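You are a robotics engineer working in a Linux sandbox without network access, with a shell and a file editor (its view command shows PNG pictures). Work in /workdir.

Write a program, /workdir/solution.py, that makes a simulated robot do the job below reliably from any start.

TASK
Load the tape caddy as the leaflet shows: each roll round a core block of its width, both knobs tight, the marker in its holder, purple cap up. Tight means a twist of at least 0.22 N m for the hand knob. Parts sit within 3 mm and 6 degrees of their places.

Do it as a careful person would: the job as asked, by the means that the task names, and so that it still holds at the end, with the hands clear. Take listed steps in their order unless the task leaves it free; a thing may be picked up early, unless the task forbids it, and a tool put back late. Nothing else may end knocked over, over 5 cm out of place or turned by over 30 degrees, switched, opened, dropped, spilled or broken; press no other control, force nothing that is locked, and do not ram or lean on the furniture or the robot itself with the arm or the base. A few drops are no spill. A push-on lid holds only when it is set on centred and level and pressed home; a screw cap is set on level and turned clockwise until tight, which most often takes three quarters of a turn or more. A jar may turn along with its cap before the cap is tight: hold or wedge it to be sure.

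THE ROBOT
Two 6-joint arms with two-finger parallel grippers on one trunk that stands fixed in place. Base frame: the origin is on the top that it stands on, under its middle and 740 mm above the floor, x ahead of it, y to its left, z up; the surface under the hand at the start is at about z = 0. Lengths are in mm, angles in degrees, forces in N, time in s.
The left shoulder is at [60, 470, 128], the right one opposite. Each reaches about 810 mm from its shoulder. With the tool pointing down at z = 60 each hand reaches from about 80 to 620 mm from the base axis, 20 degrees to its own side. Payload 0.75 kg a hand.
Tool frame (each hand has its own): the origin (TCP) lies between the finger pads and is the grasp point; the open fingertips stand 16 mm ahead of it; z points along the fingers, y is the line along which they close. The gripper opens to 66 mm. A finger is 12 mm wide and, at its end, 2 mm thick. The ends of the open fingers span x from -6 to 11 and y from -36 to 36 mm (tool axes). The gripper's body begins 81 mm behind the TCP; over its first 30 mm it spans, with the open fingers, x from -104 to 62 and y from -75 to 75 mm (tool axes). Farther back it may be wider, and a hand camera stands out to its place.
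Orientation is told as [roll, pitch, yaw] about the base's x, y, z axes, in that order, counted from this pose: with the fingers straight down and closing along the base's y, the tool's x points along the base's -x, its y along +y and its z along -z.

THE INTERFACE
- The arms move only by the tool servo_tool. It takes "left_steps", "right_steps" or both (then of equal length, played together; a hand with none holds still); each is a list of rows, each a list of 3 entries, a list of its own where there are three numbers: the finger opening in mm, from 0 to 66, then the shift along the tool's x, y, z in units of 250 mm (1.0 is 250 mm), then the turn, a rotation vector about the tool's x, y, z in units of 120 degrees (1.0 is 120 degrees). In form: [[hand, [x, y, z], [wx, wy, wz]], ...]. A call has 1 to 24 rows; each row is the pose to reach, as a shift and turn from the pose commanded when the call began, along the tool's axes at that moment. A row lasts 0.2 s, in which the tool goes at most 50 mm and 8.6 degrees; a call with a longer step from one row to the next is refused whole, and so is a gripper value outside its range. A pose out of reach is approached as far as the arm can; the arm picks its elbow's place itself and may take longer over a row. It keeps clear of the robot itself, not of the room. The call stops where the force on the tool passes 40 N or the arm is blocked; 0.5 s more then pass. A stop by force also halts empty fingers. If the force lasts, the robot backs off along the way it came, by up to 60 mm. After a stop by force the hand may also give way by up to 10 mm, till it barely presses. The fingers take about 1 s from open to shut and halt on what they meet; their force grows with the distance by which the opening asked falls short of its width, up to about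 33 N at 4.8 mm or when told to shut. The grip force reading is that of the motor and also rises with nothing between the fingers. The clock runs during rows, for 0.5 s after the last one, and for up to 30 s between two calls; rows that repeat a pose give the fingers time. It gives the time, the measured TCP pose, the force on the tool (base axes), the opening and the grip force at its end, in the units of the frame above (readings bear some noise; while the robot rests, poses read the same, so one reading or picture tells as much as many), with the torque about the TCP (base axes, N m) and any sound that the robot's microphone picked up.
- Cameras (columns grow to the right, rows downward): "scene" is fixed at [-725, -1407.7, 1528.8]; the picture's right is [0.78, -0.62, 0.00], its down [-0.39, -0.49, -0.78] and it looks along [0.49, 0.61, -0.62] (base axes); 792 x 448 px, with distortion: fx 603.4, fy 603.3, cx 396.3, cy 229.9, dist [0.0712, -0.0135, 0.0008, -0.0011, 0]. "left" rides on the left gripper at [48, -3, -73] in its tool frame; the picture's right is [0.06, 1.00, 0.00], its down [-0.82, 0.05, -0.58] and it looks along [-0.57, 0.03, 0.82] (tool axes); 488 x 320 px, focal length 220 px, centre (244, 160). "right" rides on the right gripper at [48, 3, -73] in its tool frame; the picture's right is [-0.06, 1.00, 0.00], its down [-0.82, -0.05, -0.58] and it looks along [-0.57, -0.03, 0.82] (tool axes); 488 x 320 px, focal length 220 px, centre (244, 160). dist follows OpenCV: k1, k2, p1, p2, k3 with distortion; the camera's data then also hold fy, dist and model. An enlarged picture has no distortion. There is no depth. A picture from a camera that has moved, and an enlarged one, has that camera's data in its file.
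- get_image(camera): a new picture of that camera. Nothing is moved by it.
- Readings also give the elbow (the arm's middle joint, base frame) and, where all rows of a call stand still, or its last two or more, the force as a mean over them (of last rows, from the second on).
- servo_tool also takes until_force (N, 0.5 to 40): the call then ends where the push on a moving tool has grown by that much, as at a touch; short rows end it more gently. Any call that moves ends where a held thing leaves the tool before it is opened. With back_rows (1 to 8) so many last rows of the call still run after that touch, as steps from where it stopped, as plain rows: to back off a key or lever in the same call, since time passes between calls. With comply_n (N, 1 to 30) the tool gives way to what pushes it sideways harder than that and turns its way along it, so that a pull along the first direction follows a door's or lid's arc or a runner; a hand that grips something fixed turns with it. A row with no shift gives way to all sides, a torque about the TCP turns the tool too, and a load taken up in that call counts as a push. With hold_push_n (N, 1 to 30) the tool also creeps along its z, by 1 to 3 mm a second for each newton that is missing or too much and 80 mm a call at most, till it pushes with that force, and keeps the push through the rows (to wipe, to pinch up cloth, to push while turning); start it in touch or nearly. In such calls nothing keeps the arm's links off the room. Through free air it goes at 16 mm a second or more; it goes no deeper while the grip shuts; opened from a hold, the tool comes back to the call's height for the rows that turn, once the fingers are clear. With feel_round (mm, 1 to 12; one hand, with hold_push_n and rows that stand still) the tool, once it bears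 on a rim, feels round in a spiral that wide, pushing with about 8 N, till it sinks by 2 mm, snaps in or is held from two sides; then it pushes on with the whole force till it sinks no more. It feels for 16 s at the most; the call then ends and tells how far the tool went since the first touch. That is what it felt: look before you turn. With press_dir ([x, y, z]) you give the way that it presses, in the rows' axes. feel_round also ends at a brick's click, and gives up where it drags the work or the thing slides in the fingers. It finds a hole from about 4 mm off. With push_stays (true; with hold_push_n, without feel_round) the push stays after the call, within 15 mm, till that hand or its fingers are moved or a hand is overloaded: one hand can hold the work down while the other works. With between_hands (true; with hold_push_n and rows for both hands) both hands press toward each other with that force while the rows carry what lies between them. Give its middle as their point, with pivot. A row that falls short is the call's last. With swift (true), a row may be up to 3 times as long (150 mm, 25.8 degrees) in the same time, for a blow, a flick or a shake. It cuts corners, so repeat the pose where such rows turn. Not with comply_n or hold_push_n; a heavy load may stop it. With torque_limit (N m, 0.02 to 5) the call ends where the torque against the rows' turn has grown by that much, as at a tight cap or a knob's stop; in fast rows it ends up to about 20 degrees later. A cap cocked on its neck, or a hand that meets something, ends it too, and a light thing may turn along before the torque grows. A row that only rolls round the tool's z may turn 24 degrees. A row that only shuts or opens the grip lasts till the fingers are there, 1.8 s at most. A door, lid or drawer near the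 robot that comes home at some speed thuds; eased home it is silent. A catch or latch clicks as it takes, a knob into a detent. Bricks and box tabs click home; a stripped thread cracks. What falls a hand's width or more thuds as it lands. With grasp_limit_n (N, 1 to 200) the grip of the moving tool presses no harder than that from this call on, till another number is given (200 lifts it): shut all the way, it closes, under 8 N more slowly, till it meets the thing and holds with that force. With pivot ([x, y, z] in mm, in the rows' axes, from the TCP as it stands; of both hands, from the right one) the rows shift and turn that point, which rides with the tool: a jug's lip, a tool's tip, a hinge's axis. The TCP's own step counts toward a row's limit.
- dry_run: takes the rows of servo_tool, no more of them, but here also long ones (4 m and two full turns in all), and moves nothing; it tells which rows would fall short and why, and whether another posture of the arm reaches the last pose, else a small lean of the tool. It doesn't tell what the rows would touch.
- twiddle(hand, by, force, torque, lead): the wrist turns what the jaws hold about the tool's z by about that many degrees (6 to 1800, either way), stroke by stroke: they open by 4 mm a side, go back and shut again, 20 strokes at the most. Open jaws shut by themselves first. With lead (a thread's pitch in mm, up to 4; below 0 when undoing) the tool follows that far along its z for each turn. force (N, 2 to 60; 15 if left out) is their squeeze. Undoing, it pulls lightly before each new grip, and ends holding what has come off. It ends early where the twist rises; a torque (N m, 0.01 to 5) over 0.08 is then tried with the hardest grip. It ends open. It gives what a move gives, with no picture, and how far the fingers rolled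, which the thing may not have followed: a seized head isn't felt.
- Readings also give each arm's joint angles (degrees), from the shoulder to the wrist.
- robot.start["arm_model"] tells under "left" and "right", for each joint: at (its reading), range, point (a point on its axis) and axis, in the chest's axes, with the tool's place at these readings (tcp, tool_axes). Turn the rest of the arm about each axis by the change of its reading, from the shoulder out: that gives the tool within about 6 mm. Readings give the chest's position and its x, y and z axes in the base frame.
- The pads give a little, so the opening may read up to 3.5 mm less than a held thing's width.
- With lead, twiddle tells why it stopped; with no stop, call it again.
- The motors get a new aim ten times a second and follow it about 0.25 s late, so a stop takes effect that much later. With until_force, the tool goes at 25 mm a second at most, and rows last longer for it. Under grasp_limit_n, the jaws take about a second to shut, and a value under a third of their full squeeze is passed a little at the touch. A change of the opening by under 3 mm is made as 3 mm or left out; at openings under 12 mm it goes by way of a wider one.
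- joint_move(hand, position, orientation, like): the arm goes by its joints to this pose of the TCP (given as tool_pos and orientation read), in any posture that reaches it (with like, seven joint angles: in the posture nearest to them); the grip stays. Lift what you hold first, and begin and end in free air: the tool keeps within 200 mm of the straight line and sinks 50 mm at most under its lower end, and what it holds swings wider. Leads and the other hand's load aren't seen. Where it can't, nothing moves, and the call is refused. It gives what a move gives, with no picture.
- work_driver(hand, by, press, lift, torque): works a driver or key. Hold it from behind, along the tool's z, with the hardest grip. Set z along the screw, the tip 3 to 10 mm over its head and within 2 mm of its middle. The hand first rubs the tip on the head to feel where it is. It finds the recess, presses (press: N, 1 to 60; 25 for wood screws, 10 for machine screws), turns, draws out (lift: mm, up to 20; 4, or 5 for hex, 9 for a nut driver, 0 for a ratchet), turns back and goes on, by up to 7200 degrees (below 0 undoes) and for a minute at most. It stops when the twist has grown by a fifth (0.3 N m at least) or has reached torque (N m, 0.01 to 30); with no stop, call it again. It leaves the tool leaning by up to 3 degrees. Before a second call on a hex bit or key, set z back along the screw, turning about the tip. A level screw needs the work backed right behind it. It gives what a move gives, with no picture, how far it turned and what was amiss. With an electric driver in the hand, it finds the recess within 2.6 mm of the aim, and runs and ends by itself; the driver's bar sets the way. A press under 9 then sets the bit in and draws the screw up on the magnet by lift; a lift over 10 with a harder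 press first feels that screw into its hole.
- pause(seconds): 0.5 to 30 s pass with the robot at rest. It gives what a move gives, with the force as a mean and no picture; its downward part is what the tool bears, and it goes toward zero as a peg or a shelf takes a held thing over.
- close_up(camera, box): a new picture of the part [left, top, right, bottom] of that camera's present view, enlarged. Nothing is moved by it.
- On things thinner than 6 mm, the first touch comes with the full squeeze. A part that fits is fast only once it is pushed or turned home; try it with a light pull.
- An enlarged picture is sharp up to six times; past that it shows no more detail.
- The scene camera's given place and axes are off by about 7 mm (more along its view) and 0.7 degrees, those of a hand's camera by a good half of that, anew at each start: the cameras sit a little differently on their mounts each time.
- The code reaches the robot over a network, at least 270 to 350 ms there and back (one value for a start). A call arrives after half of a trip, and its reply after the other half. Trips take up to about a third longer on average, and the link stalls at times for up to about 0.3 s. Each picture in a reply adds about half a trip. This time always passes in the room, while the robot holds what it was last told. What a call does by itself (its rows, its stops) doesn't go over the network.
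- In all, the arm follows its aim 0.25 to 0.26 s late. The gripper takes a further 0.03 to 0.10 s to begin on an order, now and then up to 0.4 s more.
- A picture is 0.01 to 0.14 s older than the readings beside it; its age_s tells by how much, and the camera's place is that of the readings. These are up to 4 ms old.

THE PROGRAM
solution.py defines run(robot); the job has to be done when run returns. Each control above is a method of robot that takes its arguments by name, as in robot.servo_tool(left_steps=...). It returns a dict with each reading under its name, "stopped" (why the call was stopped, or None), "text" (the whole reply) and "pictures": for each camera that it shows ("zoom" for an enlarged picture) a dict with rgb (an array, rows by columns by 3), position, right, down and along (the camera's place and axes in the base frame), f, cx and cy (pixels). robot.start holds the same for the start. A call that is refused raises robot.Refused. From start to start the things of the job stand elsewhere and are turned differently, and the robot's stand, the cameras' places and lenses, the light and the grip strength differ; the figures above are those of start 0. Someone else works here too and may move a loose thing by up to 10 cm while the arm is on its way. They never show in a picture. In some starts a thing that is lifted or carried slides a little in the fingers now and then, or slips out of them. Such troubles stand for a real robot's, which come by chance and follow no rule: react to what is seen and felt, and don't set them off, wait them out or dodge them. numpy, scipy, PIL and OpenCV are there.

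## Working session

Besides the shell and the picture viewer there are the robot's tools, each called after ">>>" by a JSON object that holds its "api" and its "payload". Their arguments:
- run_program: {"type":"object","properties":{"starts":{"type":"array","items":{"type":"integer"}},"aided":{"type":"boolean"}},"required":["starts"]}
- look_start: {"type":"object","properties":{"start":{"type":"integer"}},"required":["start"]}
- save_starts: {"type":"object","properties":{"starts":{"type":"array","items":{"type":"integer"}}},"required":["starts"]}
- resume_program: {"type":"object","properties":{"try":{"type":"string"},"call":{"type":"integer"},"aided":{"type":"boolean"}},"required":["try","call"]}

Start 0 reads:
t: 0.0
left_tool_pos: [338.4, 97.5, 246.4]
left_orientation: [0.8, 0.6, -0.3]
left_ft_force: [0.0, -0.5, 0.0]
left_ft_torque: [0.0, 0.02, -0.03]
left_finger_gap: 66.0
left_grip_force: 0.2
left_joint angles: [53.2, 24.0, 0.0, 52.8, 0.0, 104.2, 52.9]
left_elbow: [166.1, 329.2, 378.2]
right_tool_pos: [355.9, -217.0, 219.6]
right_orientation: [-0.6, 0.7, 0.2]
right_ft_force: [0.5, 0.1, 0.3]
right_ft_torque: [0.0, 0.02, 0.0]
right_finger_gap: 66.0
right_grip_force: 0.0
right_joint angles: [40.5, 6.4, 0.0, 83.7, 0.0, 90.8, 40.2]
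right_elbow: [130.1, -410.0, 420.0]
chest position: [0.1, 0.1, 127.8]
chest axes: [[1.0, 0.0, 0.0], [0.0, 1.0, 0.0], [0.0, 0.0, 1.0]]
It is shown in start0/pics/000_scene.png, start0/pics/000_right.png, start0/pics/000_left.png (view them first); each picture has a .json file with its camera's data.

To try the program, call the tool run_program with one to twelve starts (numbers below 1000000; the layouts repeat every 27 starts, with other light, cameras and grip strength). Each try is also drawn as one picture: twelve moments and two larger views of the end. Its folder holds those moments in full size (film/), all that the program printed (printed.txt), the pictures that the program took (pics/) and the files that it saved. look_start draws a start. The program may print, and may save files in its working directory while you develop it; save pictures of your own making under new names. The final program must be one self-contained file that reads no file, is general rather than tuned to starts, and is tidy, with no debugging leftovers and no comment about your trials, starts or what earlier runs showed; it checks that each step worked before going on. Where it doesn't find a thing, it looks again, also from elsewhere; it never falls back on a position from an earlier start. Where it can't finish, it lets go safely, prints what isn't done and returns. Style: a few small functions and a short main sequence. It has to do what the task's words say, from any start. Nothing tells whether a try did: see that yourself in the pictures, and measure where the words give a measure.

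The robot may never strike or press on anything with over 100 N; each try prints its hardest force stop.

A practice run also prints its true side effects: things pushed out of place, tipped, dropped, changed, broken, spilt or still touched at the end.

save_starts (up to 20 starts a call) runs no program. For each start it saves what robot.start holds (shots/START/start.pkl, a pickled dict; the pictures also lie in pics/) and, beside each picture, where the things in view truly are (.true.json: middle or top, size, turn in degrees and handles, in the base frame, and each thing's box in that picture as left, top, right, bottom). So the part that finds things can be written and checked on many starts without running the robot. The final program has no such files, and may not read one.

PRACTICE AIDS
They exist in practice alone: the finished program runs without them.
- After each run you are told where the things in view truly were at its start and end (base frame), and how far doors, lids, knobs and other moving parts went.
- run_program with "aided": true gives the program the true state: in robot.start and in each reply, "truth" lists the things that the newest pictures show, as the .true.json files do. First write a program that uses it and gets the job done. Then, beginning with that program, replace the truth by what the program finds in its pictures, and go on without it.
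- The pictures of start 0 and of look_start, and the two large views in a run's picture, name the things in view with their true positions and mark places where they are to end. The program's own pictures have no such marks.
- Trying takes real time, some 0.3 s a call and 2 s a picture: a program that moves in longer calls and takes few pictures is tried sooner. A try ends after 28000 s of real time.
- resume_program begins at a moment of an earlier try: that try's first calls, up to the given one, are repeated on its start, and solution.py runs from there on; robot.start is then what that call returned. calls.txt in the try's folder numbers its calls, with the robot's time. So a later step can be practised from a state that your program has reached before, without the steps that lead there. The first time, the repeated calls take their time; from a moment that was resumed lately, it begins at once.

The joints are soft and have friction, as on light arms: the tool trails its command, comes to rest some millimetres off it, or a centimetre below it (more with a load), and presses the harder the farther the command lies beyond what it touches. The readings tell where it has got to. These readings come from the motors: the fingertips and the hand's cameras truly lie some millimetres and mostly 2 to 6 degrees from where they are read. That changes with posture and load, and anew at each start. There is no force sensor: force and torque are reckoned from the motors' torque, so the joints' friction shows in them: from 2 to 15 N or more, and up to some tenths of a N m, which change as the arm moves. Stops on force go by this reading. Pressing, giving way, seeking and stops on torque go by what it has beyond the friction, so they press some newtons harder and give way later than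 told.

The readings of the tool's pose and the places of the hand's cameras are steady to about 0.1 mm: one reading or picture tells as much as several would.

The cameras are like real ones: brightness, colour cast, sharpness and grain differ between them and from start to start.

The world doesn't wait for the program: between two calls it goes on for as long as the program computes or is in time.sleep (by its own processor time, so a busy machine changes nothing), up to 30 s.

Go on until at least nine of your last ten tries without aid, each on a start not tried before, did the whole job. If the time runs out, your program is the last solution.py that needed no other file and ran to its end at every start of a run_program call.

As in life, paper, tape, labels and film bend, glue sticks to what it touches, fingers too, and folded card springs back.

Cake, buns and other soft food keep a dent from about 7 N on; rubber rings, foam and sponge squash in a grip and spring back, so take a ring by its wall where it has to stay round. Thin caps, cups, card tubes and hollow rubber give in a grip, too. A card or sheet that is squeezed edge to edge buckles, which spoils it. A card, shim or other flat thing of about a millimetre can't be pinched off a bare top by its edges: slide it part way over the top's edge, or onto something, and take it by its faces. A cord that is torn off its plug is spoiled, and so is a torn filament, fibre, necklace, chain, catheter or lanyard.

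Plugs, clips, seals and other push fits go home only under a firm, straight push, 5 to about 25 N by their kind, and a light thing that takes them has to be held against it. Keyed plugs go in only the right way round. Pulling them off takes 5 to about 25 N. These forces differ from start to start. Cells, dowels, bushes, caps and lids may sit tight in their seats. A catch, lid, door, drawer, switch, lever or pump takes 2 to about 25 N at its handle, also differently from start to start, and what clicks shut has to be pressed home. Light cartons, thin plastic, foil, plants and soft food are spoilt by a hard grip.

```bash
cd /workdir; ls -laR . | head -50; cat start0/pics/*.json; nproc; free -g
```

```text
.:
total 16
drwxr-xr-x  4 agent agent 4096 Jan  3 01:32 .
drwxr-xr-x 22 root  root  4096 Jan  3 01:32 ..
drwxr-xr-x  2 agent agent 4096 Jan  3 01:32 pics
drwxr-xr-x  3 agent agent 4096 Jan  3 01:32 start0

./pics:
total 8
drwxr-xr-x 2 agent agent 4096 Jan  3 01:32 .
drwxr-xr-x 4 agent agent 4096 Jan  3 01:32 ..

./start0:
total 12
drwxr-xr-x 3 agent agent 4096 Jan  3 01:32 .
drwxr-xr-x 4 agent agent 4096 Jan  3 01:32 ..
drwxr-xr-x 2 agent agent 4096 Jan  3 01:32 pics

./start0/pics:
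total 980
drwxr-xr-x 2 agent agent   4096 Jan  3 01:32 .
drwxr-xr-x 3 agent agent   4096 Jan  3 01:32 ..
-rw-r--r-- 1 agent agent    193 Jan  1  1970 000_left.json
-rw-r--r-- 1 agent agent 252376 Jan  1  1970 000_left.png
-rw-r--r-- 1 agent agent    198 Jan  1  1970 000_right.json
-rw-r--r-- 1 agent agent 211283 Jan  1  1970 000_right.png
-rw-r--r-- 1 agent agent    276 Jan  1  1970 000_scene.json
-rw-r--r-- 1 agent agent 514861 Jan  1  1970 000_scene.png
{"position": [291.8, 94.9, 319.1], "right": [-0.0518, 0.9985, 0.0155], "down": [0.8227, 0.0339, 0.5674], "along": [0.566, 0.0422, -0.8233], "f": 220.3, "cx": 244.0, "cy": 160.0, "age_s": 0.106}{"position": [307.6, -211.9, 293.2], "right": [0.0576, 0.9983, -0.0109], "down": [0.8232, -0.0413, 0.5662], "along": [0.5647, -0.0417, -0.8242], "f": 220.3, "cx": 244.0, "cy": 160.0, "age_s": 0.101}{"position": [-725.0, -1407.7, 1528.8], "right": [0.782, -0.6233, 0.0], "down": [-0.3878, -0.4865, -0.7829], "along": [0.488, 0.6122, -0.6222], "f": 603.4, "cx": 396.3, "cy": 229.9, "fy": 603.3, "dist": [0.0712, -0.0135, 0.0008, -0.0011, 0], "model": "radial", "age_s": 0.093}2
               total        used        free      shared  buff/cache   available
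Mem:               3           0           3           0           0           3
Swap:              0           0           0
```

View /workdir/start0/pics/000_scene.png

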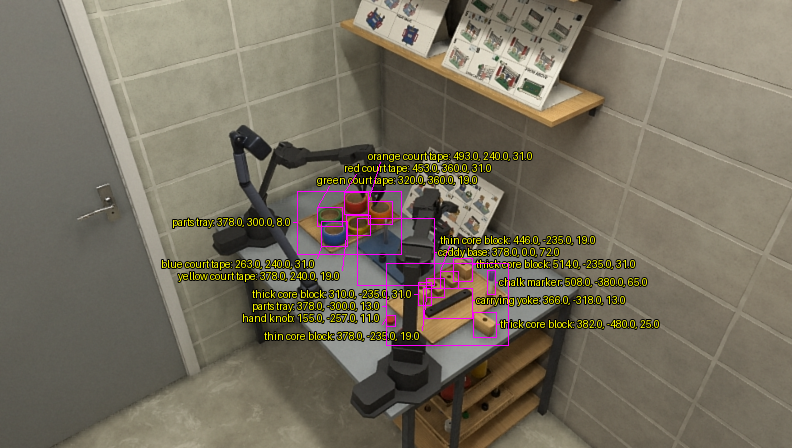

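View /workdir/start0/pics/000_right.png

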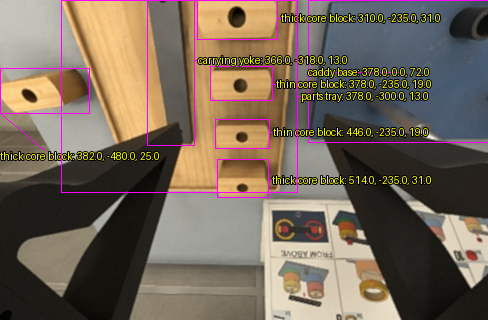

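View /workdir/start0/pics/000_left.png

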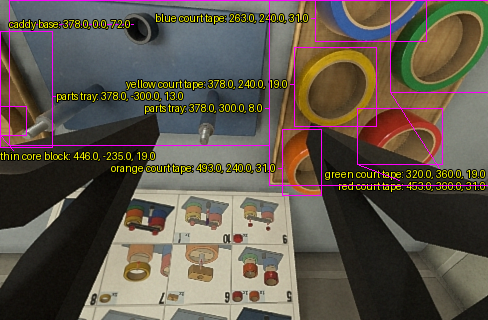

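>>> {"api": "save_starts", "payload": {"starts": [0,1,2,3,4,5,6,7,8,9,10,11,12,13]}}

```text
shots/0: start.pkl, pics/000_scene.true.json, pics/000_right.true.json, pics/000_left.true.json
shots/1: start.pkl, pics/000_scene.true.json, pics/000_right.true.json, pics/000_left.true.json
shots/2: start.pkl, pics/000_scene.true.json, pics/000_right.true.json, pics/000_left.true.json
shots/3: start.pkl, pics/000_scene.true.json, pics/000_right.true.json, pics/000_left.true.json
shots/4: start.pkl, pics/000_scene.true.json, pics/000_right.true.json, pics/000_left.true.json
shots/5: start.pkl, pics/000_scene.true.json, pics/000_right.true.json, pics/000_left.true.json
shots/6: start.pkl, pics/000_scene.true.json, pics/000_right.true.json, pics/000_left.true.json
shots/7: start.pkl, pics/000_scene.true.json, pics/000_right.true.json, pics/000_left.true.json
shots/8: start.pkl, pics/000_scene.true.json, pics/000_right.true.json, pics/000_left.true.json
shots/9: start.pkl, pics/000_scene.true.json, pics/000_right.true.json, pics/000_left.true.json
shots/10: start.pkl, pics/000_scene.true.json, pics/000_right.true.json, pics/000_left.true.json
shots/11: start.pkl, pics/000_scene.true.json, pics/000_right.true.json, pics/000_left.true.json
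shots/12: start.pkl, pics/000_scene.true.json, pics/000_right.true.json, pics/000_left.true.json
shots/13: start.pkl, pics/000_scene.true.json, pics/000_right.true.json, pics/000_left.true.json
```

>>> {"api": "look_start", "payload": {"start": 1}}

```text
t: 0.0
left_tool_pos: [350.4, 41.6, 217.9]
left_orientation: [0.8, 0.5, -0.1]
left_ft_force: [0.2, -1.7, 0.7]
left_ft_torque: [0.07, 0.01, 0.0]
left_finger_gap: 65.9
left_grip_force: 0.1
left_joint angles: [55.9, 39.5, 0.0, 31.8, 0.0, 109.6, 55.6]
left_elbow: [192.9, 273.7, 321.9]
right_tool_pos: [277.0, -220.2, 308.4]
right_orientation: [-0.7, 0.6, 0.2]
right_ft_force: [-0.3, 0.2, -1.1]
right_ft_torque: [0.01, 0.01, -0.01]
right_finger_gap: 65.9
right_grip_force: 0.0
right_joint angles: [49.0, -2.9, 0.0, 78.0, 0.0, 105.9, 48.8]
right_elbow: [89.1, -436.9, 430.9]
chest position: [0.1, 0.1, 128.1]
chest axes: [[1.0, 0.0004, 0.0], [-0.0004, 1.0, 0.0], [0.0, 0.0, 1.0]]
pictures: runs/002_start1/pics/000_scene.png, runs/002_start1/pics/000_right.png, runs/002_start1/pics/000_left.png
```

```bash
cd /workdir; python3 -c "
import json,pickle
for s in [0,1]:
    print(s)
    d=json.load(open(f'shots/{s}/pics/000_scene.true.json'))
    for t in (d if isinstance(d,list) else d.items()): print(t)
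d=pickle.load(open('shots/0/start.pkl','rb'))
for k,v in d.items():
    if k!='pictures': print(k,':',v)
print({k:{kk:(vv if kk!='rgb' else vv.shape) for kk,vv in v.items()} for k,v in d['pictures'].items()})
"; python3 -c "import sys,numpy,scipy,cv2,PIL;print(sys.version,numpy.__version__,scipy.__version__,cv2.__version__)"; pip list 2>/dev/null
```

```text
0
('time_s', 0.0)
('things', [{'name': 'caddy base', 'centre': [378.0, 0.0, 72.0], 'size': [280.0, 160.0, 143.0], 'yaw': -90.0, 'tilt': 0, 'foot_top_z': [0.0, 143.0], 'box': [357, 218, 434, 285]}, {'name': 'thick core block', 'centre': [382.0, -480.0, 25.0], 'size': [74.0, 34.0, 50.0], 'yaw': 97.0, 'tilt': 0, 'foot_top_z': [0.0, 50.0], 'box': [473, 312, 496, 337]}, {'name': 'blue court tape', 'centre': [263.0, 240.0, 31.0], 'size': [102.0, 102.0, 50.0], 'yaw': -90.0, 'tilt': 0, 'foot_top_z': [6.0, 56.0], 'box': [321, 221, 347, 246]}, {'name': 'thin core block', 'centre': [446.0, -235.0, 19.0], 'size': [74.0, 34.0, 25.0], 'yaw': -90.0, 'tilt': 0, 'foot_top_z': [6.0, 31.0], 'box': [440, 271, 458, 288]}, {'name': 'green court tape', 'centre': [320.0, 360.0, 19.0], 'size': [104.0, 104.0, 25.0], 'yaw': -90.0, 'tilt': 0, 'foot_top_z': [6.0, 31.0], 'box': [317, 207, 342, 226]}, {'name': 'thick core block', 'centre': [310.0, -235.0, 31.0], 'size': [74.0, 34.0, 50.0], 'yaw': -90.0, 'tilt': 0, 'foot_top_z': [6.0, 56.0], 'box': [418, 282, 431, 305]}, {'name': 'red court tape', 'centre': [453.0, 360.0, 31.0], 'size': [98.0, 98.0, 50.0], 'yaw': -90.0, 'tilt': 0, 'foot_top_z': [6.0, 56.0], 'box': [344, 192, 368, 214]}, {'name': 'thick core block', 'centre': [514.0, -235.0, 31.0], 'size': [74.0, 34.0, 50.0], 'yaw': -90.0, 'tilt': 0, 'foot_top_z': [6.0, 56.0], 'box': [453, 258, 472, 281]}, {'name': 'orange court tape', 'centre': [493.0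, 240.0, 31.0], 'size': [100.0, 100.0, 50.0], 'yaw': -90.0, 'tilt': 0, 'foot_top_z': [6.0, 56.0], 'box': [368, 201, 392, 224]}, {'name': 'thin core block', 'centre': [378.0, -235.0, 19.0], 'size': [74.0, 34.0, 25.0], 'yaw': -90.0, 'tilt': 0, 'foot_top_z': [6.0, 31.0], 'box': [426, 278, 444, 297]}, {'name': 'yellow court tape', 'centre': [378.0, 240.0, 19.0], 'size': [102.0, 102.0, 25.0], 'yaw': -90.0, 'tilt': 0, 'foot_top_z': [6.0, 31.0], 'box': [346, 215, 370, 235]}, {'name': 'carrying yoke', 'centre': [366.0, -318.0, 13.0], 'size': [194.0, 32.0, 14.0], 'yaw': -4.0, 'tilt': 0, 'foot_top_z': [6.0, 20.0], 'box': [423, 288, 472, 318]}, {'name': 'chalk marker', 'centre': [508.0, -380.0, 65.0], 'size': [20.0, 20.0, 118.0], 'yaw': -90.0, 'tilt': 0, 'foot_top_z': [6.0, 124.0], 'box': [487, 270, 495, 294]}, {'name': 'hand knob', 'centre': [155.0, -257.0, 11.0], 'size': [34.0, 34.0, 21.0], 'yaw': 79.0, 'tilt': 0, 'foot_top_z': [0.0, 21.0], 'box': [386, 315, 395, 326]}, {'name': 'parts tray', 'centre': [378.0, -300.0, 13.0], 'size': [250.0, 360.0, 26.0], 'yaw': -90.0, 'tilt': 0, 'foot_top_z': [0.0, 26.0], 'box': [386, 263, 508, 345]}, {'name': 'parts tray', 'centre': [378.0, 300.0, 8.0], 'size': [250.0, 360.0, 15.0], 'yaw': -90.0, 'tilt': 0, 'foot_top_z': [0.0, 15.0], 'box': [297, 191, 401, 254]}])
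1
('time_s', 0.0)
('things', [{'name': 'caddy base', 'centre': [387.0, -10.0, 72.0], 'size': [280.0, 160.0, 143.0], 'yaw': -93.0, 'tilt': 0, 'foot_top_z': [0.0, 143.0], 'box': [341, 162, 487, 282]}, {'name': 'thick core block', 'centre': [131.0, -243.0, 25.0], 'size': [74.0, 34.0, 50.0], 'yaw': 163.0, 'tilt': 0, 'foot_top_z': [0.0, 50.0], 'box': [563, 207, 603, 249]}, {'name': 'blue court tape', 'centre': [263.0, 240.0, 31.0], 'size': [102.0, 102.0, 50.0], 'yaw': -90.0, 'tilt': 0, 'foot_top_z': [6.0, 56.0], 'box': [372, 331, 397, 373]}, {'name': 'thin core block', 'centre': [446.0, -235.0, 19.0], 'size': [74.0, 34.0, 25.0], 'yaw': -90.0, 'tilt': 0, 'foot_top_z': [6.0, 31.0], 'box': [448, 144, 477, 172]}, {'name': 'green court tape', 'centre': [320.0, 360.0, 19.0], 'size': [104.0, 104.0, 25.0], 'yaw': -90.0, 'tilt': 0, 'foot_top_z': [6.0, 31.0], 'box': [265, 338, 327, 401]}, {'name': 'thick core block', 'centre': [310.0, -235.0, 31.0], 'size': [74.0, 34.0, 50.0], 'yaw': -90.0, 'tilt': 0, 'foot_top_z': [6.0, 56.0], 'box': [494, 164, 527, 203]}, {'name': 'red court tape', 'centre': [453.0, 360.0, 31.0], 'size': [98.0, 98.0, 50.0], 'yaw': -90.0, 'tilt': 0, 'foot_top_z': [6.0, 56.0], 'box': [219, 287, 280, 348]}, {'name': 'thick core block', 'centre': [514.0, -235.0, 31.0], 'size': [74.0, 34.0, 50.0], 'yaw': -90.0, 'tilt': 0, 'foot_top_z': [6.0, 56.0], 'box': [428, 123, 456, 155]}, {'name': 'orange court tape', 'centre': [493.0, 240.0, 31.0], 'size': [100.0, 100.0, 50.0], 'yaw': -90.0, 'tilt': 0, 'foot_top_z': [6.0, 56.0], 'box': [261, 238, 316, 294]}, {'name': 'thin core block', 'centre': [378.0, -235.0, 19.0], 'size': [74.0, 34.0, 25.0], 'yaw': -90.0, 'tilt': 0, 'foot_top_z': [6.0, 31.0], 'box': [470, 158, 500, 187]}, {'name': 'yellow court tape', 'centre': [378.0, 240.0, 19.0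], 'size': [102.0, 102.0, 25.0], 'yaw': -90.0, 'tilt': 0, 'foot_top_z': [6.0, 31.0], 'box': [299, 278, 332, 332]}, {'name': 'carrying yoke', 'centre': [348.0, -318.0, 13.0], 'size': [194.0, 32.0, 14.0], 'yaw': 0.0, 'tilt': 0, 'foot_top_z': [6.0, 20.0], 'box': [480, 136, 557, 188]}, {'name': 'chalk marker', 'centre': [508.0, -380.0, 65.0], 'size': [20.0, 20.0, 118.0], 'yaw': -90.0, 'tilt': 0, 'foot_top_z': [6.0, 124.0], 'box': [478, 78, 490, 116]}, {'name': 'hand knob', 'centre': [361.0, -381.0, 17.0], 'size': [34.0, 34.0, 21.0], 'yaw': -173.0, 'tilt': 0, 'foot_top_z': [6.0, 27.0], 'box': [522, 136, 538, 150]}, {'name': 'hand knob', 'centre': [392.0, -476.0, 11.0], 'size': [34.0, 34.0, 21.0], 'yaw': 19.0, 'tilt': 0, 'foot_top_z': [0.0, 21.0], 'box': [534, 113, 549, 126]}, {'name': 'parts tray', 'centre': [378.0, 300.0, 8.0], 'size': [250.0, 360.0, 15.0], 'yaw': -90.0, 'tilt': 0, 'foot_top_z': [0.0, 15.0], 'box': [191, 235, 419, 452]}])
stopped : None
text : t: 0.0
left_tool_pos: [338.4, 97.5, 246.4]
left_orientation: [0.8, 0.6, -0.3]
left_ft_force: [0.0, -0.5, 0.0]
left_ft_torque: [0.0, 0.02, -0.03]
left_finger_gap: 66.0
left_grip_force: 0.2
left_joint angles: [53.2, 24.0, 0.0, 52.8, 0.0, 104.2, 52.9]
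left_elbow: [166.1, 329.2, 378.2]
right_tool_pos: [355.9, -217.0, 219.6]
right_orientation: [-0.6, 0.7, 0.2]
right_ft_force: [0.5, 0.1, 0.3]
right_ft_torque: [0.0, 0.02, 0.0]
right_finger_gap: 66.0
right_grip_force: 0.0
right_joint angles: [40.5, 6.4, 0.0, 83.7, 0.0, 90.8, 40.2]
right_elbow: [130.1, -410.0, 420.0]
chest position: [0.1, 0.1, 127.8]
chest axes: [[1.0, 0.0, 0.0], [0.0, 1.0, 0.0], [0.0, 0.0, 1.0]]
t : 0.0
left_tool_pos : [338.4, 97.5, 246.4]
left_orientation : [0.8, 0.6, -0.3]
left_ft_force : [0.0, -0.5, 0.0]
left_ft_torque : [0.0, 0.02, -0.03]
left_finger_gap : 66.0
left_grip_force : 0.2
left_joint angles : [53.2, 24.0, 0.0, 52.8, 0.0, 104.2, 52.9]
left_elbow : [166.1, 329.2, 378.2]
right_tool_pos : [355.9, -217.0, 219.6]
right_orientation : [-0.6, 0.7, 0.2]
right_ft_force : [0.5, 0.1, 0.3]
right_ft_torque : [0.0, 0.02, 0.0]
right_finger_gap : 66.0
right_grip_force : 0.0
right_joint angles : [40.5, 6.4, 0.0, 83.7, 0.0, 90.8, 40.2]
right_elbow : [130.1, -410.0, 420.0]
chest position : [0.1, 0.1, 127.8]
chest axes : [[1.0, 0.0, 0.0], [0.0, 1.0, 0.0], [0.0, 0.0, 1.0]]
arm_model : {'left': {'at': [53.23, 24.03, 0.0, 52.8, 0.0, 104.23, 52.86], 'range': [[-175.0, 175.0], [-104.0, 70.0], [0.0, 0.0], [2.0, 178.0], [-175.0, 175.0], [-105.0, 126.0], [-175.0, 175.0]], 'point': [[60.0, 470.0, -48.0], [60.0, 470.0, 0.0], [60.0, 470.0, 0.0], [165.7, 328.6, 249.8], [282.3, 172.6, 295.4], [340.5, 94.6, 318.1], [339.4, 96.1, 213.4]], 'axis': [[0.0, 0.0, -1.0], [0.801, 0.5986, 0.0], [0.0, 0.0, 0.0], [0.801, 0.5986, 0.0], [-0.5829, 0.78, -0.2278], [0.801, 0.5986, 0.0], [0.0111, -0.0148, 0.9998]], 'slides': [False, False, False, False, False, False, False], 'tcp': [338.4, 97.5, 118.4], 'tool_axes': [[-0.9999, 0.0055, 0.0103], [0.0057, 0.9999, 0.0147], [-0.0103, 0.0148, -0.9998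]]}, 'right': {'at': [40.52, 6.37, 0.0, 83.73, -0.01, 90.84, 40.24], 'range': [[-175.0, 175.0], [-104.0, 70.0], [0.0, 0.0], [2.0, 178.0], [-175.0, 175.0], [-105.0, 126.0], [-175.0, 175.0]], 'point': [[60.0, -470.0, -48.0], [60.0, -470.0, 0.0], [60.0, -470.0, 0.0], [130.3, -409.9, 291.6], [282.3, -280.0, 291.3], [358.3, -215.0, 291.1], [357.0, -216.1, 186.4]], 'axis': [[0.0, 0.0, 1.0], [-0.6498, 0.7601, 0.0], [0.0, 0.0, 0.0], [-0.6498, 0.7601, 0.0], [0.7601, 0.6498, -0.0016], [-0.6498, 0.7601, -0.0001], [-0.0122, -0.0106, -0.9999]], 'slides': [False, False, False, False, False, False, False], 'tcp': [355.9, -217.1, 91.4], 'tool_axes': [[-0.9999, -0.0042, 0.0115], [-0.0043, 0.9999, -0.0106], [-0.0114, -0.0106, -0.9999]]}}
{'scene': {'position': array([ -725. , -1407.7,  1528.8]), 'right': array([ 0.782 , -0.6233,  0.    ]), 'down': array([-0.3878, -0.4865, -0.7829]), 'along': array([ 0.488 ,  0.6122, -0.6222]), 'f': 603.4, 'cx': 396.3, 'cy': 229.9, 'fy': 603.3, 'dist': array([ 0.0712, -0.0135,  0.0008, -0.0011,  0.    ]), 'model': 'radial', 'age_s': 0.093, 'rgb': (448, 792, 3)}, 'right': {'position': array([ 307.6, -211.9,  293.2]), 'right': array([ 0.0576,  0.9983, -0.0109]), 'down': array([ 0.8232, -0.0413,  0.5662]), 'along': array([ 0.5647, -0.0417, -0.8242]), 'f': 220.3, 'cx': 244.0, 'cy': 160.0, 'age_s': 0.101, 'rgb': (320, 488, 3)}, 'left': {'position': array([291.8,  94.9, 319.1]), 'right': array([-0.0518,  0.9985,  0.0155]), 'down': array([0.8227, 0.0339, 0.5674]), 'along': array([ 0.566 ,  0.0422, -0.8233]), 'f': 220.3, 'cx': 244.0, 'cy': 160.0, 'age_s': 0.106, 'rgb': (320, 488, 3)}}
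3.13.15 (main, Aug  5 2026, 12:25:43) [GCC 15.3.0] 2.3.5 1.16.1 4.12.0
```

View /workdir/runs/002_start1/pics/000_scene.png

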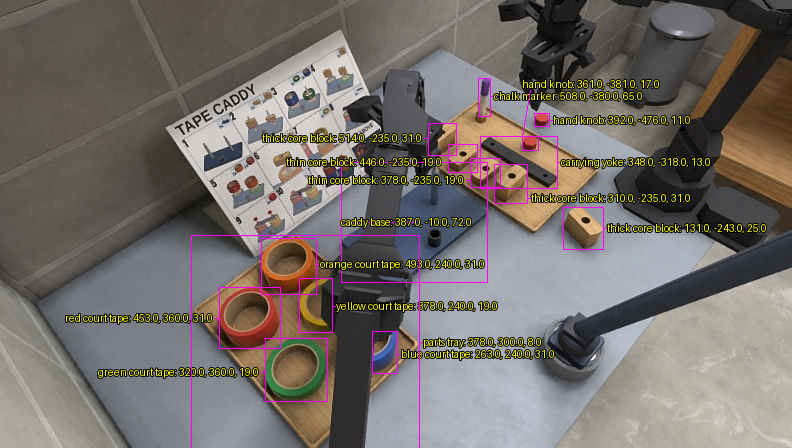

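```bash
cd /workdir; mkdir -p tmp; python3 -c "
import json,pickle,numpy as np,cv2
ims=[]
for s in range(14):
    d=pickle.load(open(f'shots/{s}/start.pkl','rb'))
    p=d['pictures']['scene']
    print(s,p['position'],p['f'],p['rgb'].shape,p.get('dist'), d['left_tool_pos'],d['right_tool_pos'], d['pictures']['left']['f'],d['pictures']['left']['rgb'].shape)
    im=cv2.resize(p['rgb'],(792,448)).copy(); cv2.putText(im,str(s),(10,30),0,1,(255,255,0),2); ims.append(im)
for k in range(2):
    a=ims[k*6+2:k*6+8]
    cv2.imwrite(f'tmp/m{k}.png',np.vstack([np.hstack(a[i:i+2]) for i in (0,2,4)])[:,:,::-1])
for s in range(14):
    seen={}
    for c in ['scene','left','right']:
        for t in json.load(open(f'shots/{s}/pics/000_{c}.true.json'))['things']:
            seen[(t['name'],tuple(t['centre']))]=t['yaw']
    print(s)
    print('   ','; '.join(f'{k[0]} {[int(x) for x in k[1]]} {v:.0f}' for k,v in sorted(seen.items())))
"
```

```text
0 [ -725.  -1407.7  1528.8] 603.4 (448, 792, 3) [ 0.0712 -0.0135  0.0008 -0.0011  0.    ] [338.4, 97.5, 246.4] [355.9, -217.0, 219.6] 220.3 (320, 488, 3)
1 [-56.2 464.  867.7] 501.3 (448, 792, 3) [ 0.0712 -0.0135  0.0008 -0.0011  0.    ] [350.4, 41.6, 217.9] [277.0, -220.2, 308.4] 220.3 (320, 488, 3)
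2 [-169.2 -906.   959.7] 594.6 (448, 792, 3) [ 0.0712 -0.0135  0.0008 -0.0011  0.    ] [274.9, 85.0, 271.5] [406.9, -332.9, 244.9] 220.3 (320, 488, 3)
3 [ -35.8 -638.1 1191.6] 603.4 (448, 792, 3) [ 0.0712 -0.0135  0.0008 -0.0011  0.    ] [339.5, 91.3, 217.7] [358.2, -275.9, 260.3] 220.3 (320, 488, 3)
4 [    5.2 -1031.5   929. ] 575.1 (448, 792, 3) [ 0.0712 -0.0135  0.0008 -0.0011  0.    ] [341.8, 82.8, 218.7] [300.9, -183.9, 295.4] 220.3 (320, 488, 3)
5 [-15.2 453.8 886.5] 485.5 (448, 792, 3) [ 0.0712 -0.0135  0.0008 -0.0011  0.    ] [343.3, 80.6, 254.4] [279.6, -216.3, 292.8] 220.3 (320, 488, 3)
6 [ -60.7 -852.8  426.6] 603.4 (448, 792, 3) [ 0.0712 -0.0135  0.0008 -0.0011  0.    ] [346.7, 65.9, 217.8] [292.4, -197.9, 265.5] 220.3 (320, 488, 3)
7 [ -510.8 -1196.6  1048.5] 603.4 (448, 792, 3) [ 0.0712 -0.0135  0.0008 -0.0011  0.    ] [349.9, 40.4, 217.5] [434.5, -341.3, 219.1] 220.3 (320, 488, 3)
8 [ -35.6  270.9 1346.6] 603.4 (448, 792, 3) [ 0.0712 -0.0135  0.0008 -0.0011  0.    ] [346.2, 63.7, 217.8] [325.8, -261.6, 291.3] 220.3 (320, 488, 3)
9 [ -94.6   16.7 1381.7] 603.4 (448, 792, 3) [ 0.0712 -0.0135  0.0008 -0.0011  0.    ] [336.0, 105.2, 253.1] [346.8, -230.7, 243.0] 220.3 (320, 488, 3)
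10 [ -18.6 -742.2 1205.9] 524.2 (448, 792, 3) [ 0.0712 -0.0135  0.0008 -0.0011  0.    ] [349.2, 46.0, 217.4] [353.7, -221.1, 219.2] 220.3 (320, 488, 3)
11 [ -872.6 -1307.8  1476.5] 603.4 (448, 792, 3) [ 0.0712 -0.0135  0.0008 -0.0011  0.    ] [337.6, 100.8, 218.7] [305.3, -175.4, 244.9] 220.3 (320, 488, 3)
12 [ -826.6 -1349.6  1465.1] 603.4 (448, 792, 3) [ 0.0712 -0.0135  0.0008 -0.0011  0.    ] [344.6, 72.8, 242.8] [294.4, -194.7, 257.8] 220.3 (320, 488, 3)
13 [-205.4 -671.1 1157. ] 597.2 (448, 792, 3) [ 0.0712 -0.0135  0.0008 -0.0011  0.    ] [347.1, 59.5, 217.7] [287.4, -206.0, 284.3] 220.3 (320, 488, 3)
0
    blue court tape [263, 240, 31] -90; caddy base [378, 0, 72] -90; carrying yoke [366, -318, 13] -4; chalk marker [508, -380, 65] -90; green court tape [320, 360, 19] -90; hand knob [155, -257, 11] 79; orange court tape [493, 240, 31] -90; parts tray [378, -300, 13] -90; parts tray [378, 300, 8] -90; red court tape [453, 360, 31] -90; thick core block [310, -235, 31] -90; thick core block [382, -480, 25] 97; thick core block [514, -235, 31] -90; thin core block [378, -235, 19] -90; thin core block [446, -235, 19] -90; yellow court tape [378, 240, 19] -90
1
    blue court tape [263, 240, 31] -90; caddy base [387, -10, 72] -93; carrying yoke [348, -318, 13] 0; chalk marker [508, -380, 65] -90; green court tape [320, 360, 19] -90; hand knob [361, -381, 17] -173; hand knob [392, -476, 11] 19; orange court tape [493, 240, 31] -90; parts tray [378, 300, 8] -90; red court tape [453, 360, 31] -90; thick core block [131, -243, 25] 163; thick core block [310, -235, 31] -90; thick core block [514, -235, 31] -90; thin core block [378, -235, 19] -90; thin core block [446, -235, 19] -90; yellow court tape [378, 240, 19] -90
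2
    blue court tape [256, 245, 31] -93; caddy base [390, -11, 72] -90; carrying yoke [311, -327, 13] 177; chalk marker [508, -380, 65] -90; green court tape [319, 361, 19] -93; hand knob [155, -375, 11] -100; hand knob [213, -446, 11] -47; orange court tape [486, 232, 31] -93; parts tray [378, -300, 13] -90; red court tape [452, 354, 31] -93; thick core block [141, -246, 25] 66; thick core block [310, -235, 31] -90; thick core block [514, -235, 31] -90; thin core block [378, -235, 19] -90; thin core block [446, -235, 19] -90; yellow court tape [371, 239, 19] -93
3
    blue court tape [253, 237, 31] -91; caddy base [396, 3, 72] -85; carrying yoke [326, -326, 13] 8; chalk marker [508, -380, 65] -90; green court tape [312, 356, 19] -91; hand knob [388, -402, 17] -60; orange court tape [483, 232, 31] -91; parts tray [369, 294, 8] -91; parts tray [378, -300, 13] -90; red court tape [445, 353, 31] -91; thick core block [161, -252, 25] -96; thick core block [310, -235, 31] -90; thick core block [514, -235, 31] -90; thin core block [378, -235, 19] -90; thin core block [446, -235, 19] -90; yellow court tape [368, 235, 19] -91
4
    blue court tape [263, 240, 31] -90; caddy base [385, 11, 72] -93; carrying yoke [348, -318, 13] 0; chalk marker [508, -380, 65] -90; green court tape [320, 360, 19] -90; hand knob [195, -462, 11] -17; hand knob [258, -380, 17] -90; orange court tape [493, 240, 31] -90; parts tray [378, 300, 8] -90; red court tape [453, 360, 31] -90; thick core block [251, -246, 31] 88; thick core block [310, -235, 31] -90; thick core block [514, -235, 31] -90; thin core block [378, -235, 19] -90; thin core block [446, -235, 19] -90; yellow court tape [378, 240, 19] -90
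5
    blue court tape [263, 240, 31] -90; caddy base [395, -9, 72] -88; carrying yoke [348, -318, 13] 0; chalk marker [508, -380, 65] -90; green court tape [320, 360, 19] -90; hand knob [231, -383, 17] 93; hand knob [392, -479, 11] 70; orange court tape [493, 240, 31] -90; parts tray [378, -300, 13] -90; red court tape [453, 360, 31] -90; thick core block [234, -472, 25] 41; thick core block [310, -235, 31] -90; thick core block [514, -235, 31] -90; thin core block [378, -235, 19] -90; thin core block [446, -235, 19] -90; yellow court tape [378, 240, 19] -90
6
    blue court tape [233, 245, 31] -92; caddy base [392, 4, 72] -93; carrying yoke [348, -318, 13] 0; chalk marker [508, -380, 65] -90; green court tape [295, 362, 19] -92; hand knob [285, -378, 17] 140; orange court tape [463, 235, 31] -92; parts tray [350, 300, 8] -92; parts tray [378, -300, 13] -90; red court tape [428, 357, 31] -92; thick core block [265, -239, 31] -5; thick core block [363, -478, 25] -169; thick core block [514, -235, 31] -90; thin core block [378, -235, 19] -90; thin core block [446, -235, 19] -90; yellow court tape [348, 240, 19] -92
7
    blue court tape [247, 242, 31] -92; caddy base [388, -14, 72] -90; carrying yoke [333, -353, 13] 168; chalk marker [508, -380, 65] -90; green court tape [308, 360, 19] -92; hand knob [267, -465, 11] 165; hand knob [330, -458, 11] -83; orange court tape [477, 234, 31] -92; parts tray [378, -300, 13] -90; red court tape [441, 355, 31] -92; thick core block [137, -310, 25] 6; thick core block [310, -235, 31] -90; thick core block [514, -235, 31] -90; thin core block [378, -235, 19] -90; thin core block [446, -235, 19] -90; yellow court tape [362, 238, 19] -92
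8
    blue court tape [237, 240, 31] -90; caddy base [397, -16, 72] -89; carrying yoke [316, -333, 13] -1; chalk marker [508, -380, 65] -90; green court tape [295, 360, 19] -90; hand knob [277, -400, 17] -113; hand knob [396, -400, 17] 29; orange court tape [467, 239, 31] -90; parts tray [378, -300, 13] -90; red court tape [428, 359, 31] -90; thick core block [242, -235, 31] -90; thick core block [310, -235, 31] -90; thick core block [514, -235, 31] -90; thin core block [378, -235, 19] -90; thin core block [446, -235, 19] -90; yellow court tape [352, 240, 19] -90
9
    blue court tape [245, 240, 31] -89; caddy base [396, -12, 72] -85; carrying yoke [348, -318, 13] 0; chalk marker [508, -380, 65] -90; green court tape [301, 361, 19] -89; hand knob [258, -380, 17] -90; hand knob [293, -456, 11] 22; orange court tape [475, 243, 31] -89; parts tray [378, -300, 13] -90; red court tape [434, 362, 31] -89; thick core block [239, -250, 31] 127; thick core block [310, -235, 31] -90; thick core block [514, -235, 31] -90; thin core block [378, -235, 19] -90; thin core block [446, -235, 19] -90; yellow court tape [360, 241, 19] -89
10
    blue court tape [264, 241, 31] -91; caddy base [394, -12, 72] -88; carrying yoke [351, -375, 13] 172; chalk marker [508, -380, 65] -90; green court tape [324, 360, 19] -91; hand knob [214, -472, 11] 50; hand knob [300, -462, 11] 168; orange court tape [494, 236, 31] -91; parts tray [378, -300, 13] -90; parts tray [381, 298, 8] -91; red court tape [457, 357, 31] -91; thick core block [305, -212, 31] -177; thick core block [514, -235, 31] -90; thin core block [378, -235, 19] -90; thin core block [446, -235, 19] -90; yellow court tape [379, 238, 19] -91
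11
    blue court tape [248, 240, 31] -88; caddy base [384, -1, 72] -87; carrying yoke [348, -318, 13] 0; chalk marker [508, -380, 65] -90; green court tape [301, 362, 19] -88; hand knob [271, -400, 17] 176; hand knob [288, -472, 11] -38; orange court tape [478, 248, 31] -88; parts tray [378, -300, 13] -90; red court tape [434, 366, 31] -88; thick core block [160, -294, 25] -111; thick core block [310, -235, 31] -90; thick core block [514, -235, 31] -90; thin core block [378, -235, 19] -90; thin core block [446, -235, 19] -90; yellow court tape [363, 244, 19] -88
12
    blue court tape [267, 238, 31] -85; caddy base [387, -15, 72] -90; carrying yoke [348, -318, 13] 0; chalk marker [508, -380, 65] -90; green court tape [314, 363, 19] -85; hand knob [305, -461, 11] 141; orange court tape [496, 257, 31] -85; parts tray [376, 307, 8] -85; parts tray [378, -300, 13] -90; red court tape [446, 373, 31] -85; thick core block [148, -239, 25] 111; thick core block [281, -244, 31] -122; thick core block [514, -235, 31] -90; thin core block [378, -235, 19] -90; thin core block [446, -235, 19] -90; yellow court tape [381, 248, 19] -85
13
    blue court tape [256, 242, 31] -87; caddy base [391, 0, 72] -91; carrying yoke [348, -318, 13] 0; chalk marker [508, -380, 65] -90; green court tape [307, 365, 19] -87; hand knob [137, -335, 11] 165; hand knob [283, -473, 11] -153; orange court tape [486, 254, 31] -87; parts tray [378, -300, 13] -90; red court tape [440, 372, 31] -87; thick core block [242, -235, 31] -90; thick core block [310, -235, 31] -90; thick core block [514, -235, 31] -90; thin core block [378, -235, 19] -90; thin core block [446, -235, 19] -90; yellow court tape [371, 248, 19] -87
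```

View /workdir/tmp/m0.png

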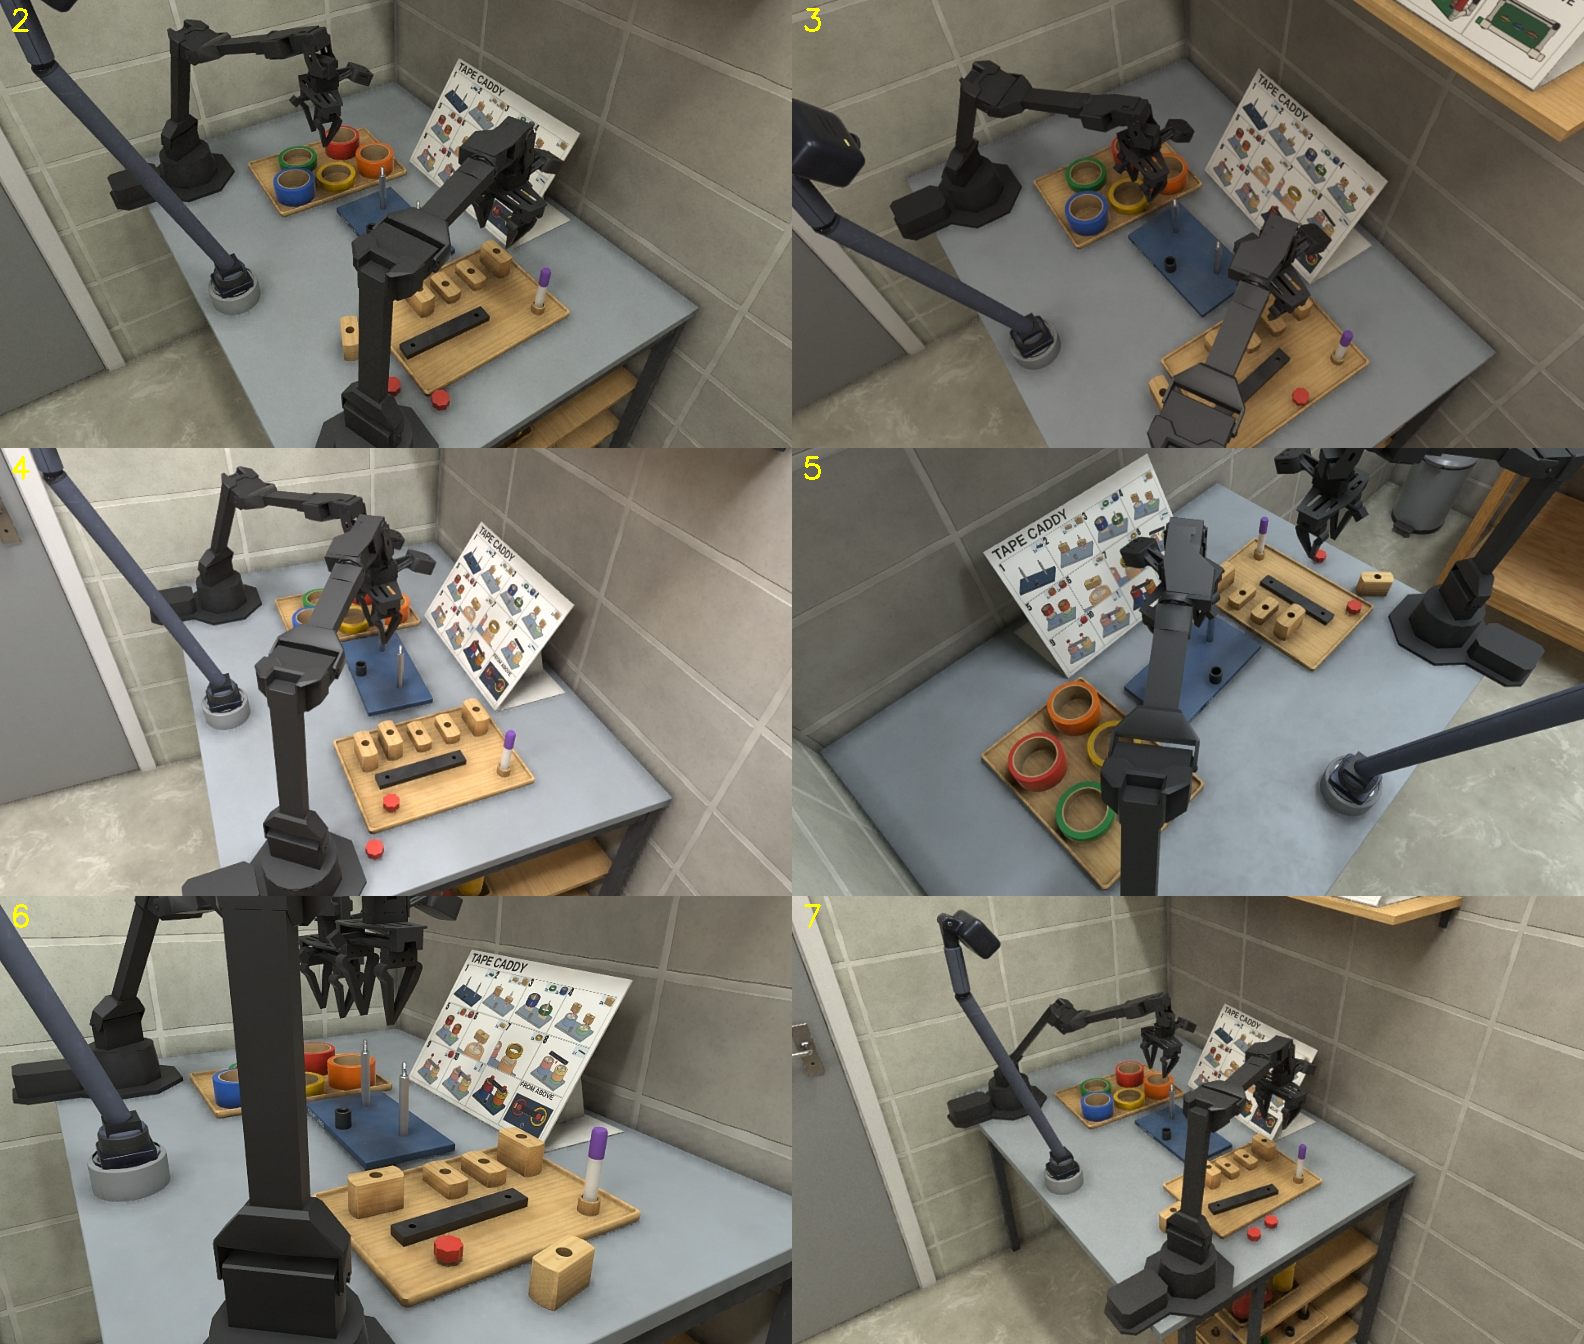

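View /workdir/tmp/m1.png

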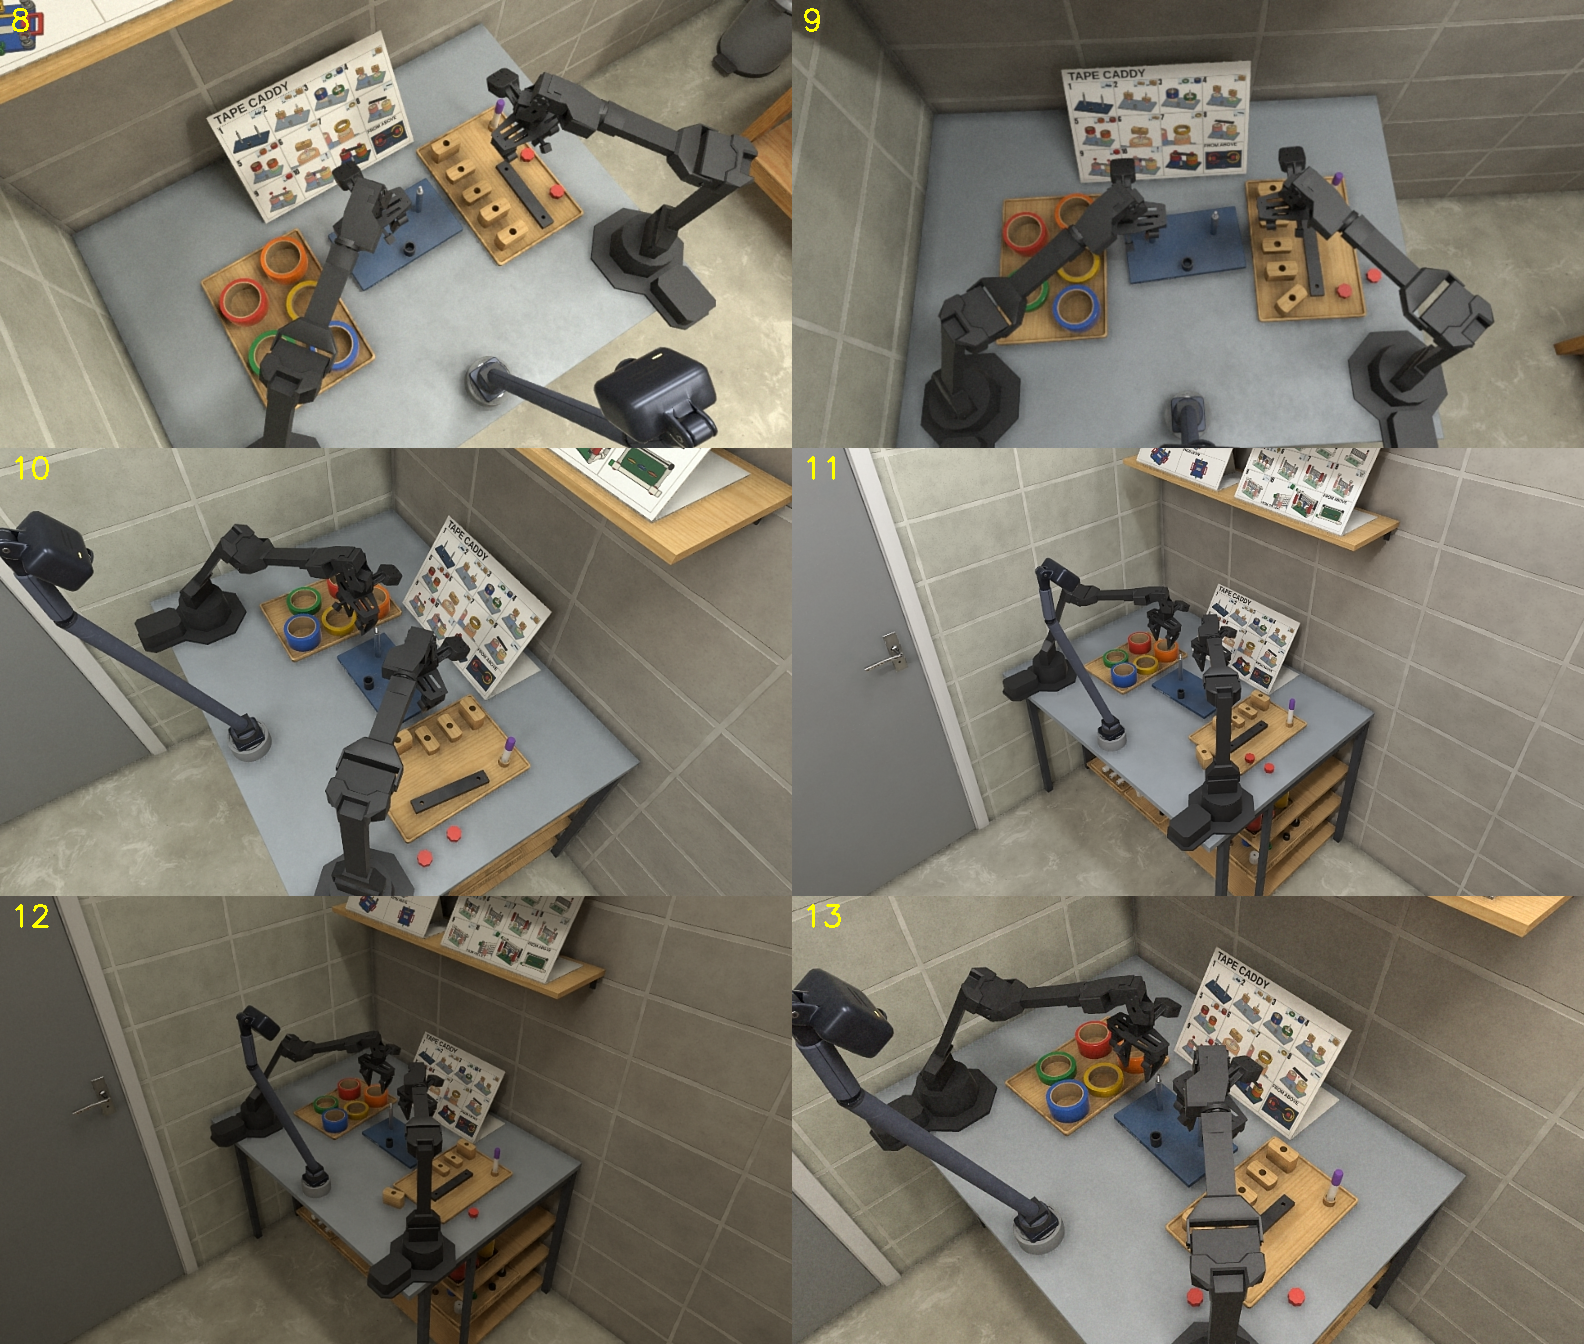

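```bash
cd /workdir; cat > solution.py <<'EOF'
import numpy as np
def run(robot):
    print([m for m in dir(robot) if not m.startswith('_')])
    r=robot.close_up(camera="scene", box=[410,40,640,250])
    print(r['text']); print({k:(v if k!='rgb' else v.shape) for k,v in r['pictures']['zoom'].items()})
    for b in ([440,60,550,150],[520,70,640,170],[410,110,520,200],[480,130,610,250]):
        r=robot.close_up(camera="scene", box=b)
    r=robot.close_up(camera="scene", box=[290,130,470,280])
    r=robot.close_up(camera="scene", box=[330,200,650,420])
    r=robot.get_image(camera="right")
    print(r['text'])
    r=robot.servo_tool(right_steps=[[66,[0,0,-0.1],[0,0,0]]])
    print(r['text']); print(r.keys(), r['pictures'].keys())
    r=robot.dry_run(right_steps=[[66,[0,0,-2.1],[0,0,0]]])
    print(r)
    r=robot.pause(seconds=0.5)
    print(r)
EOF
```

```text
(no output)
```

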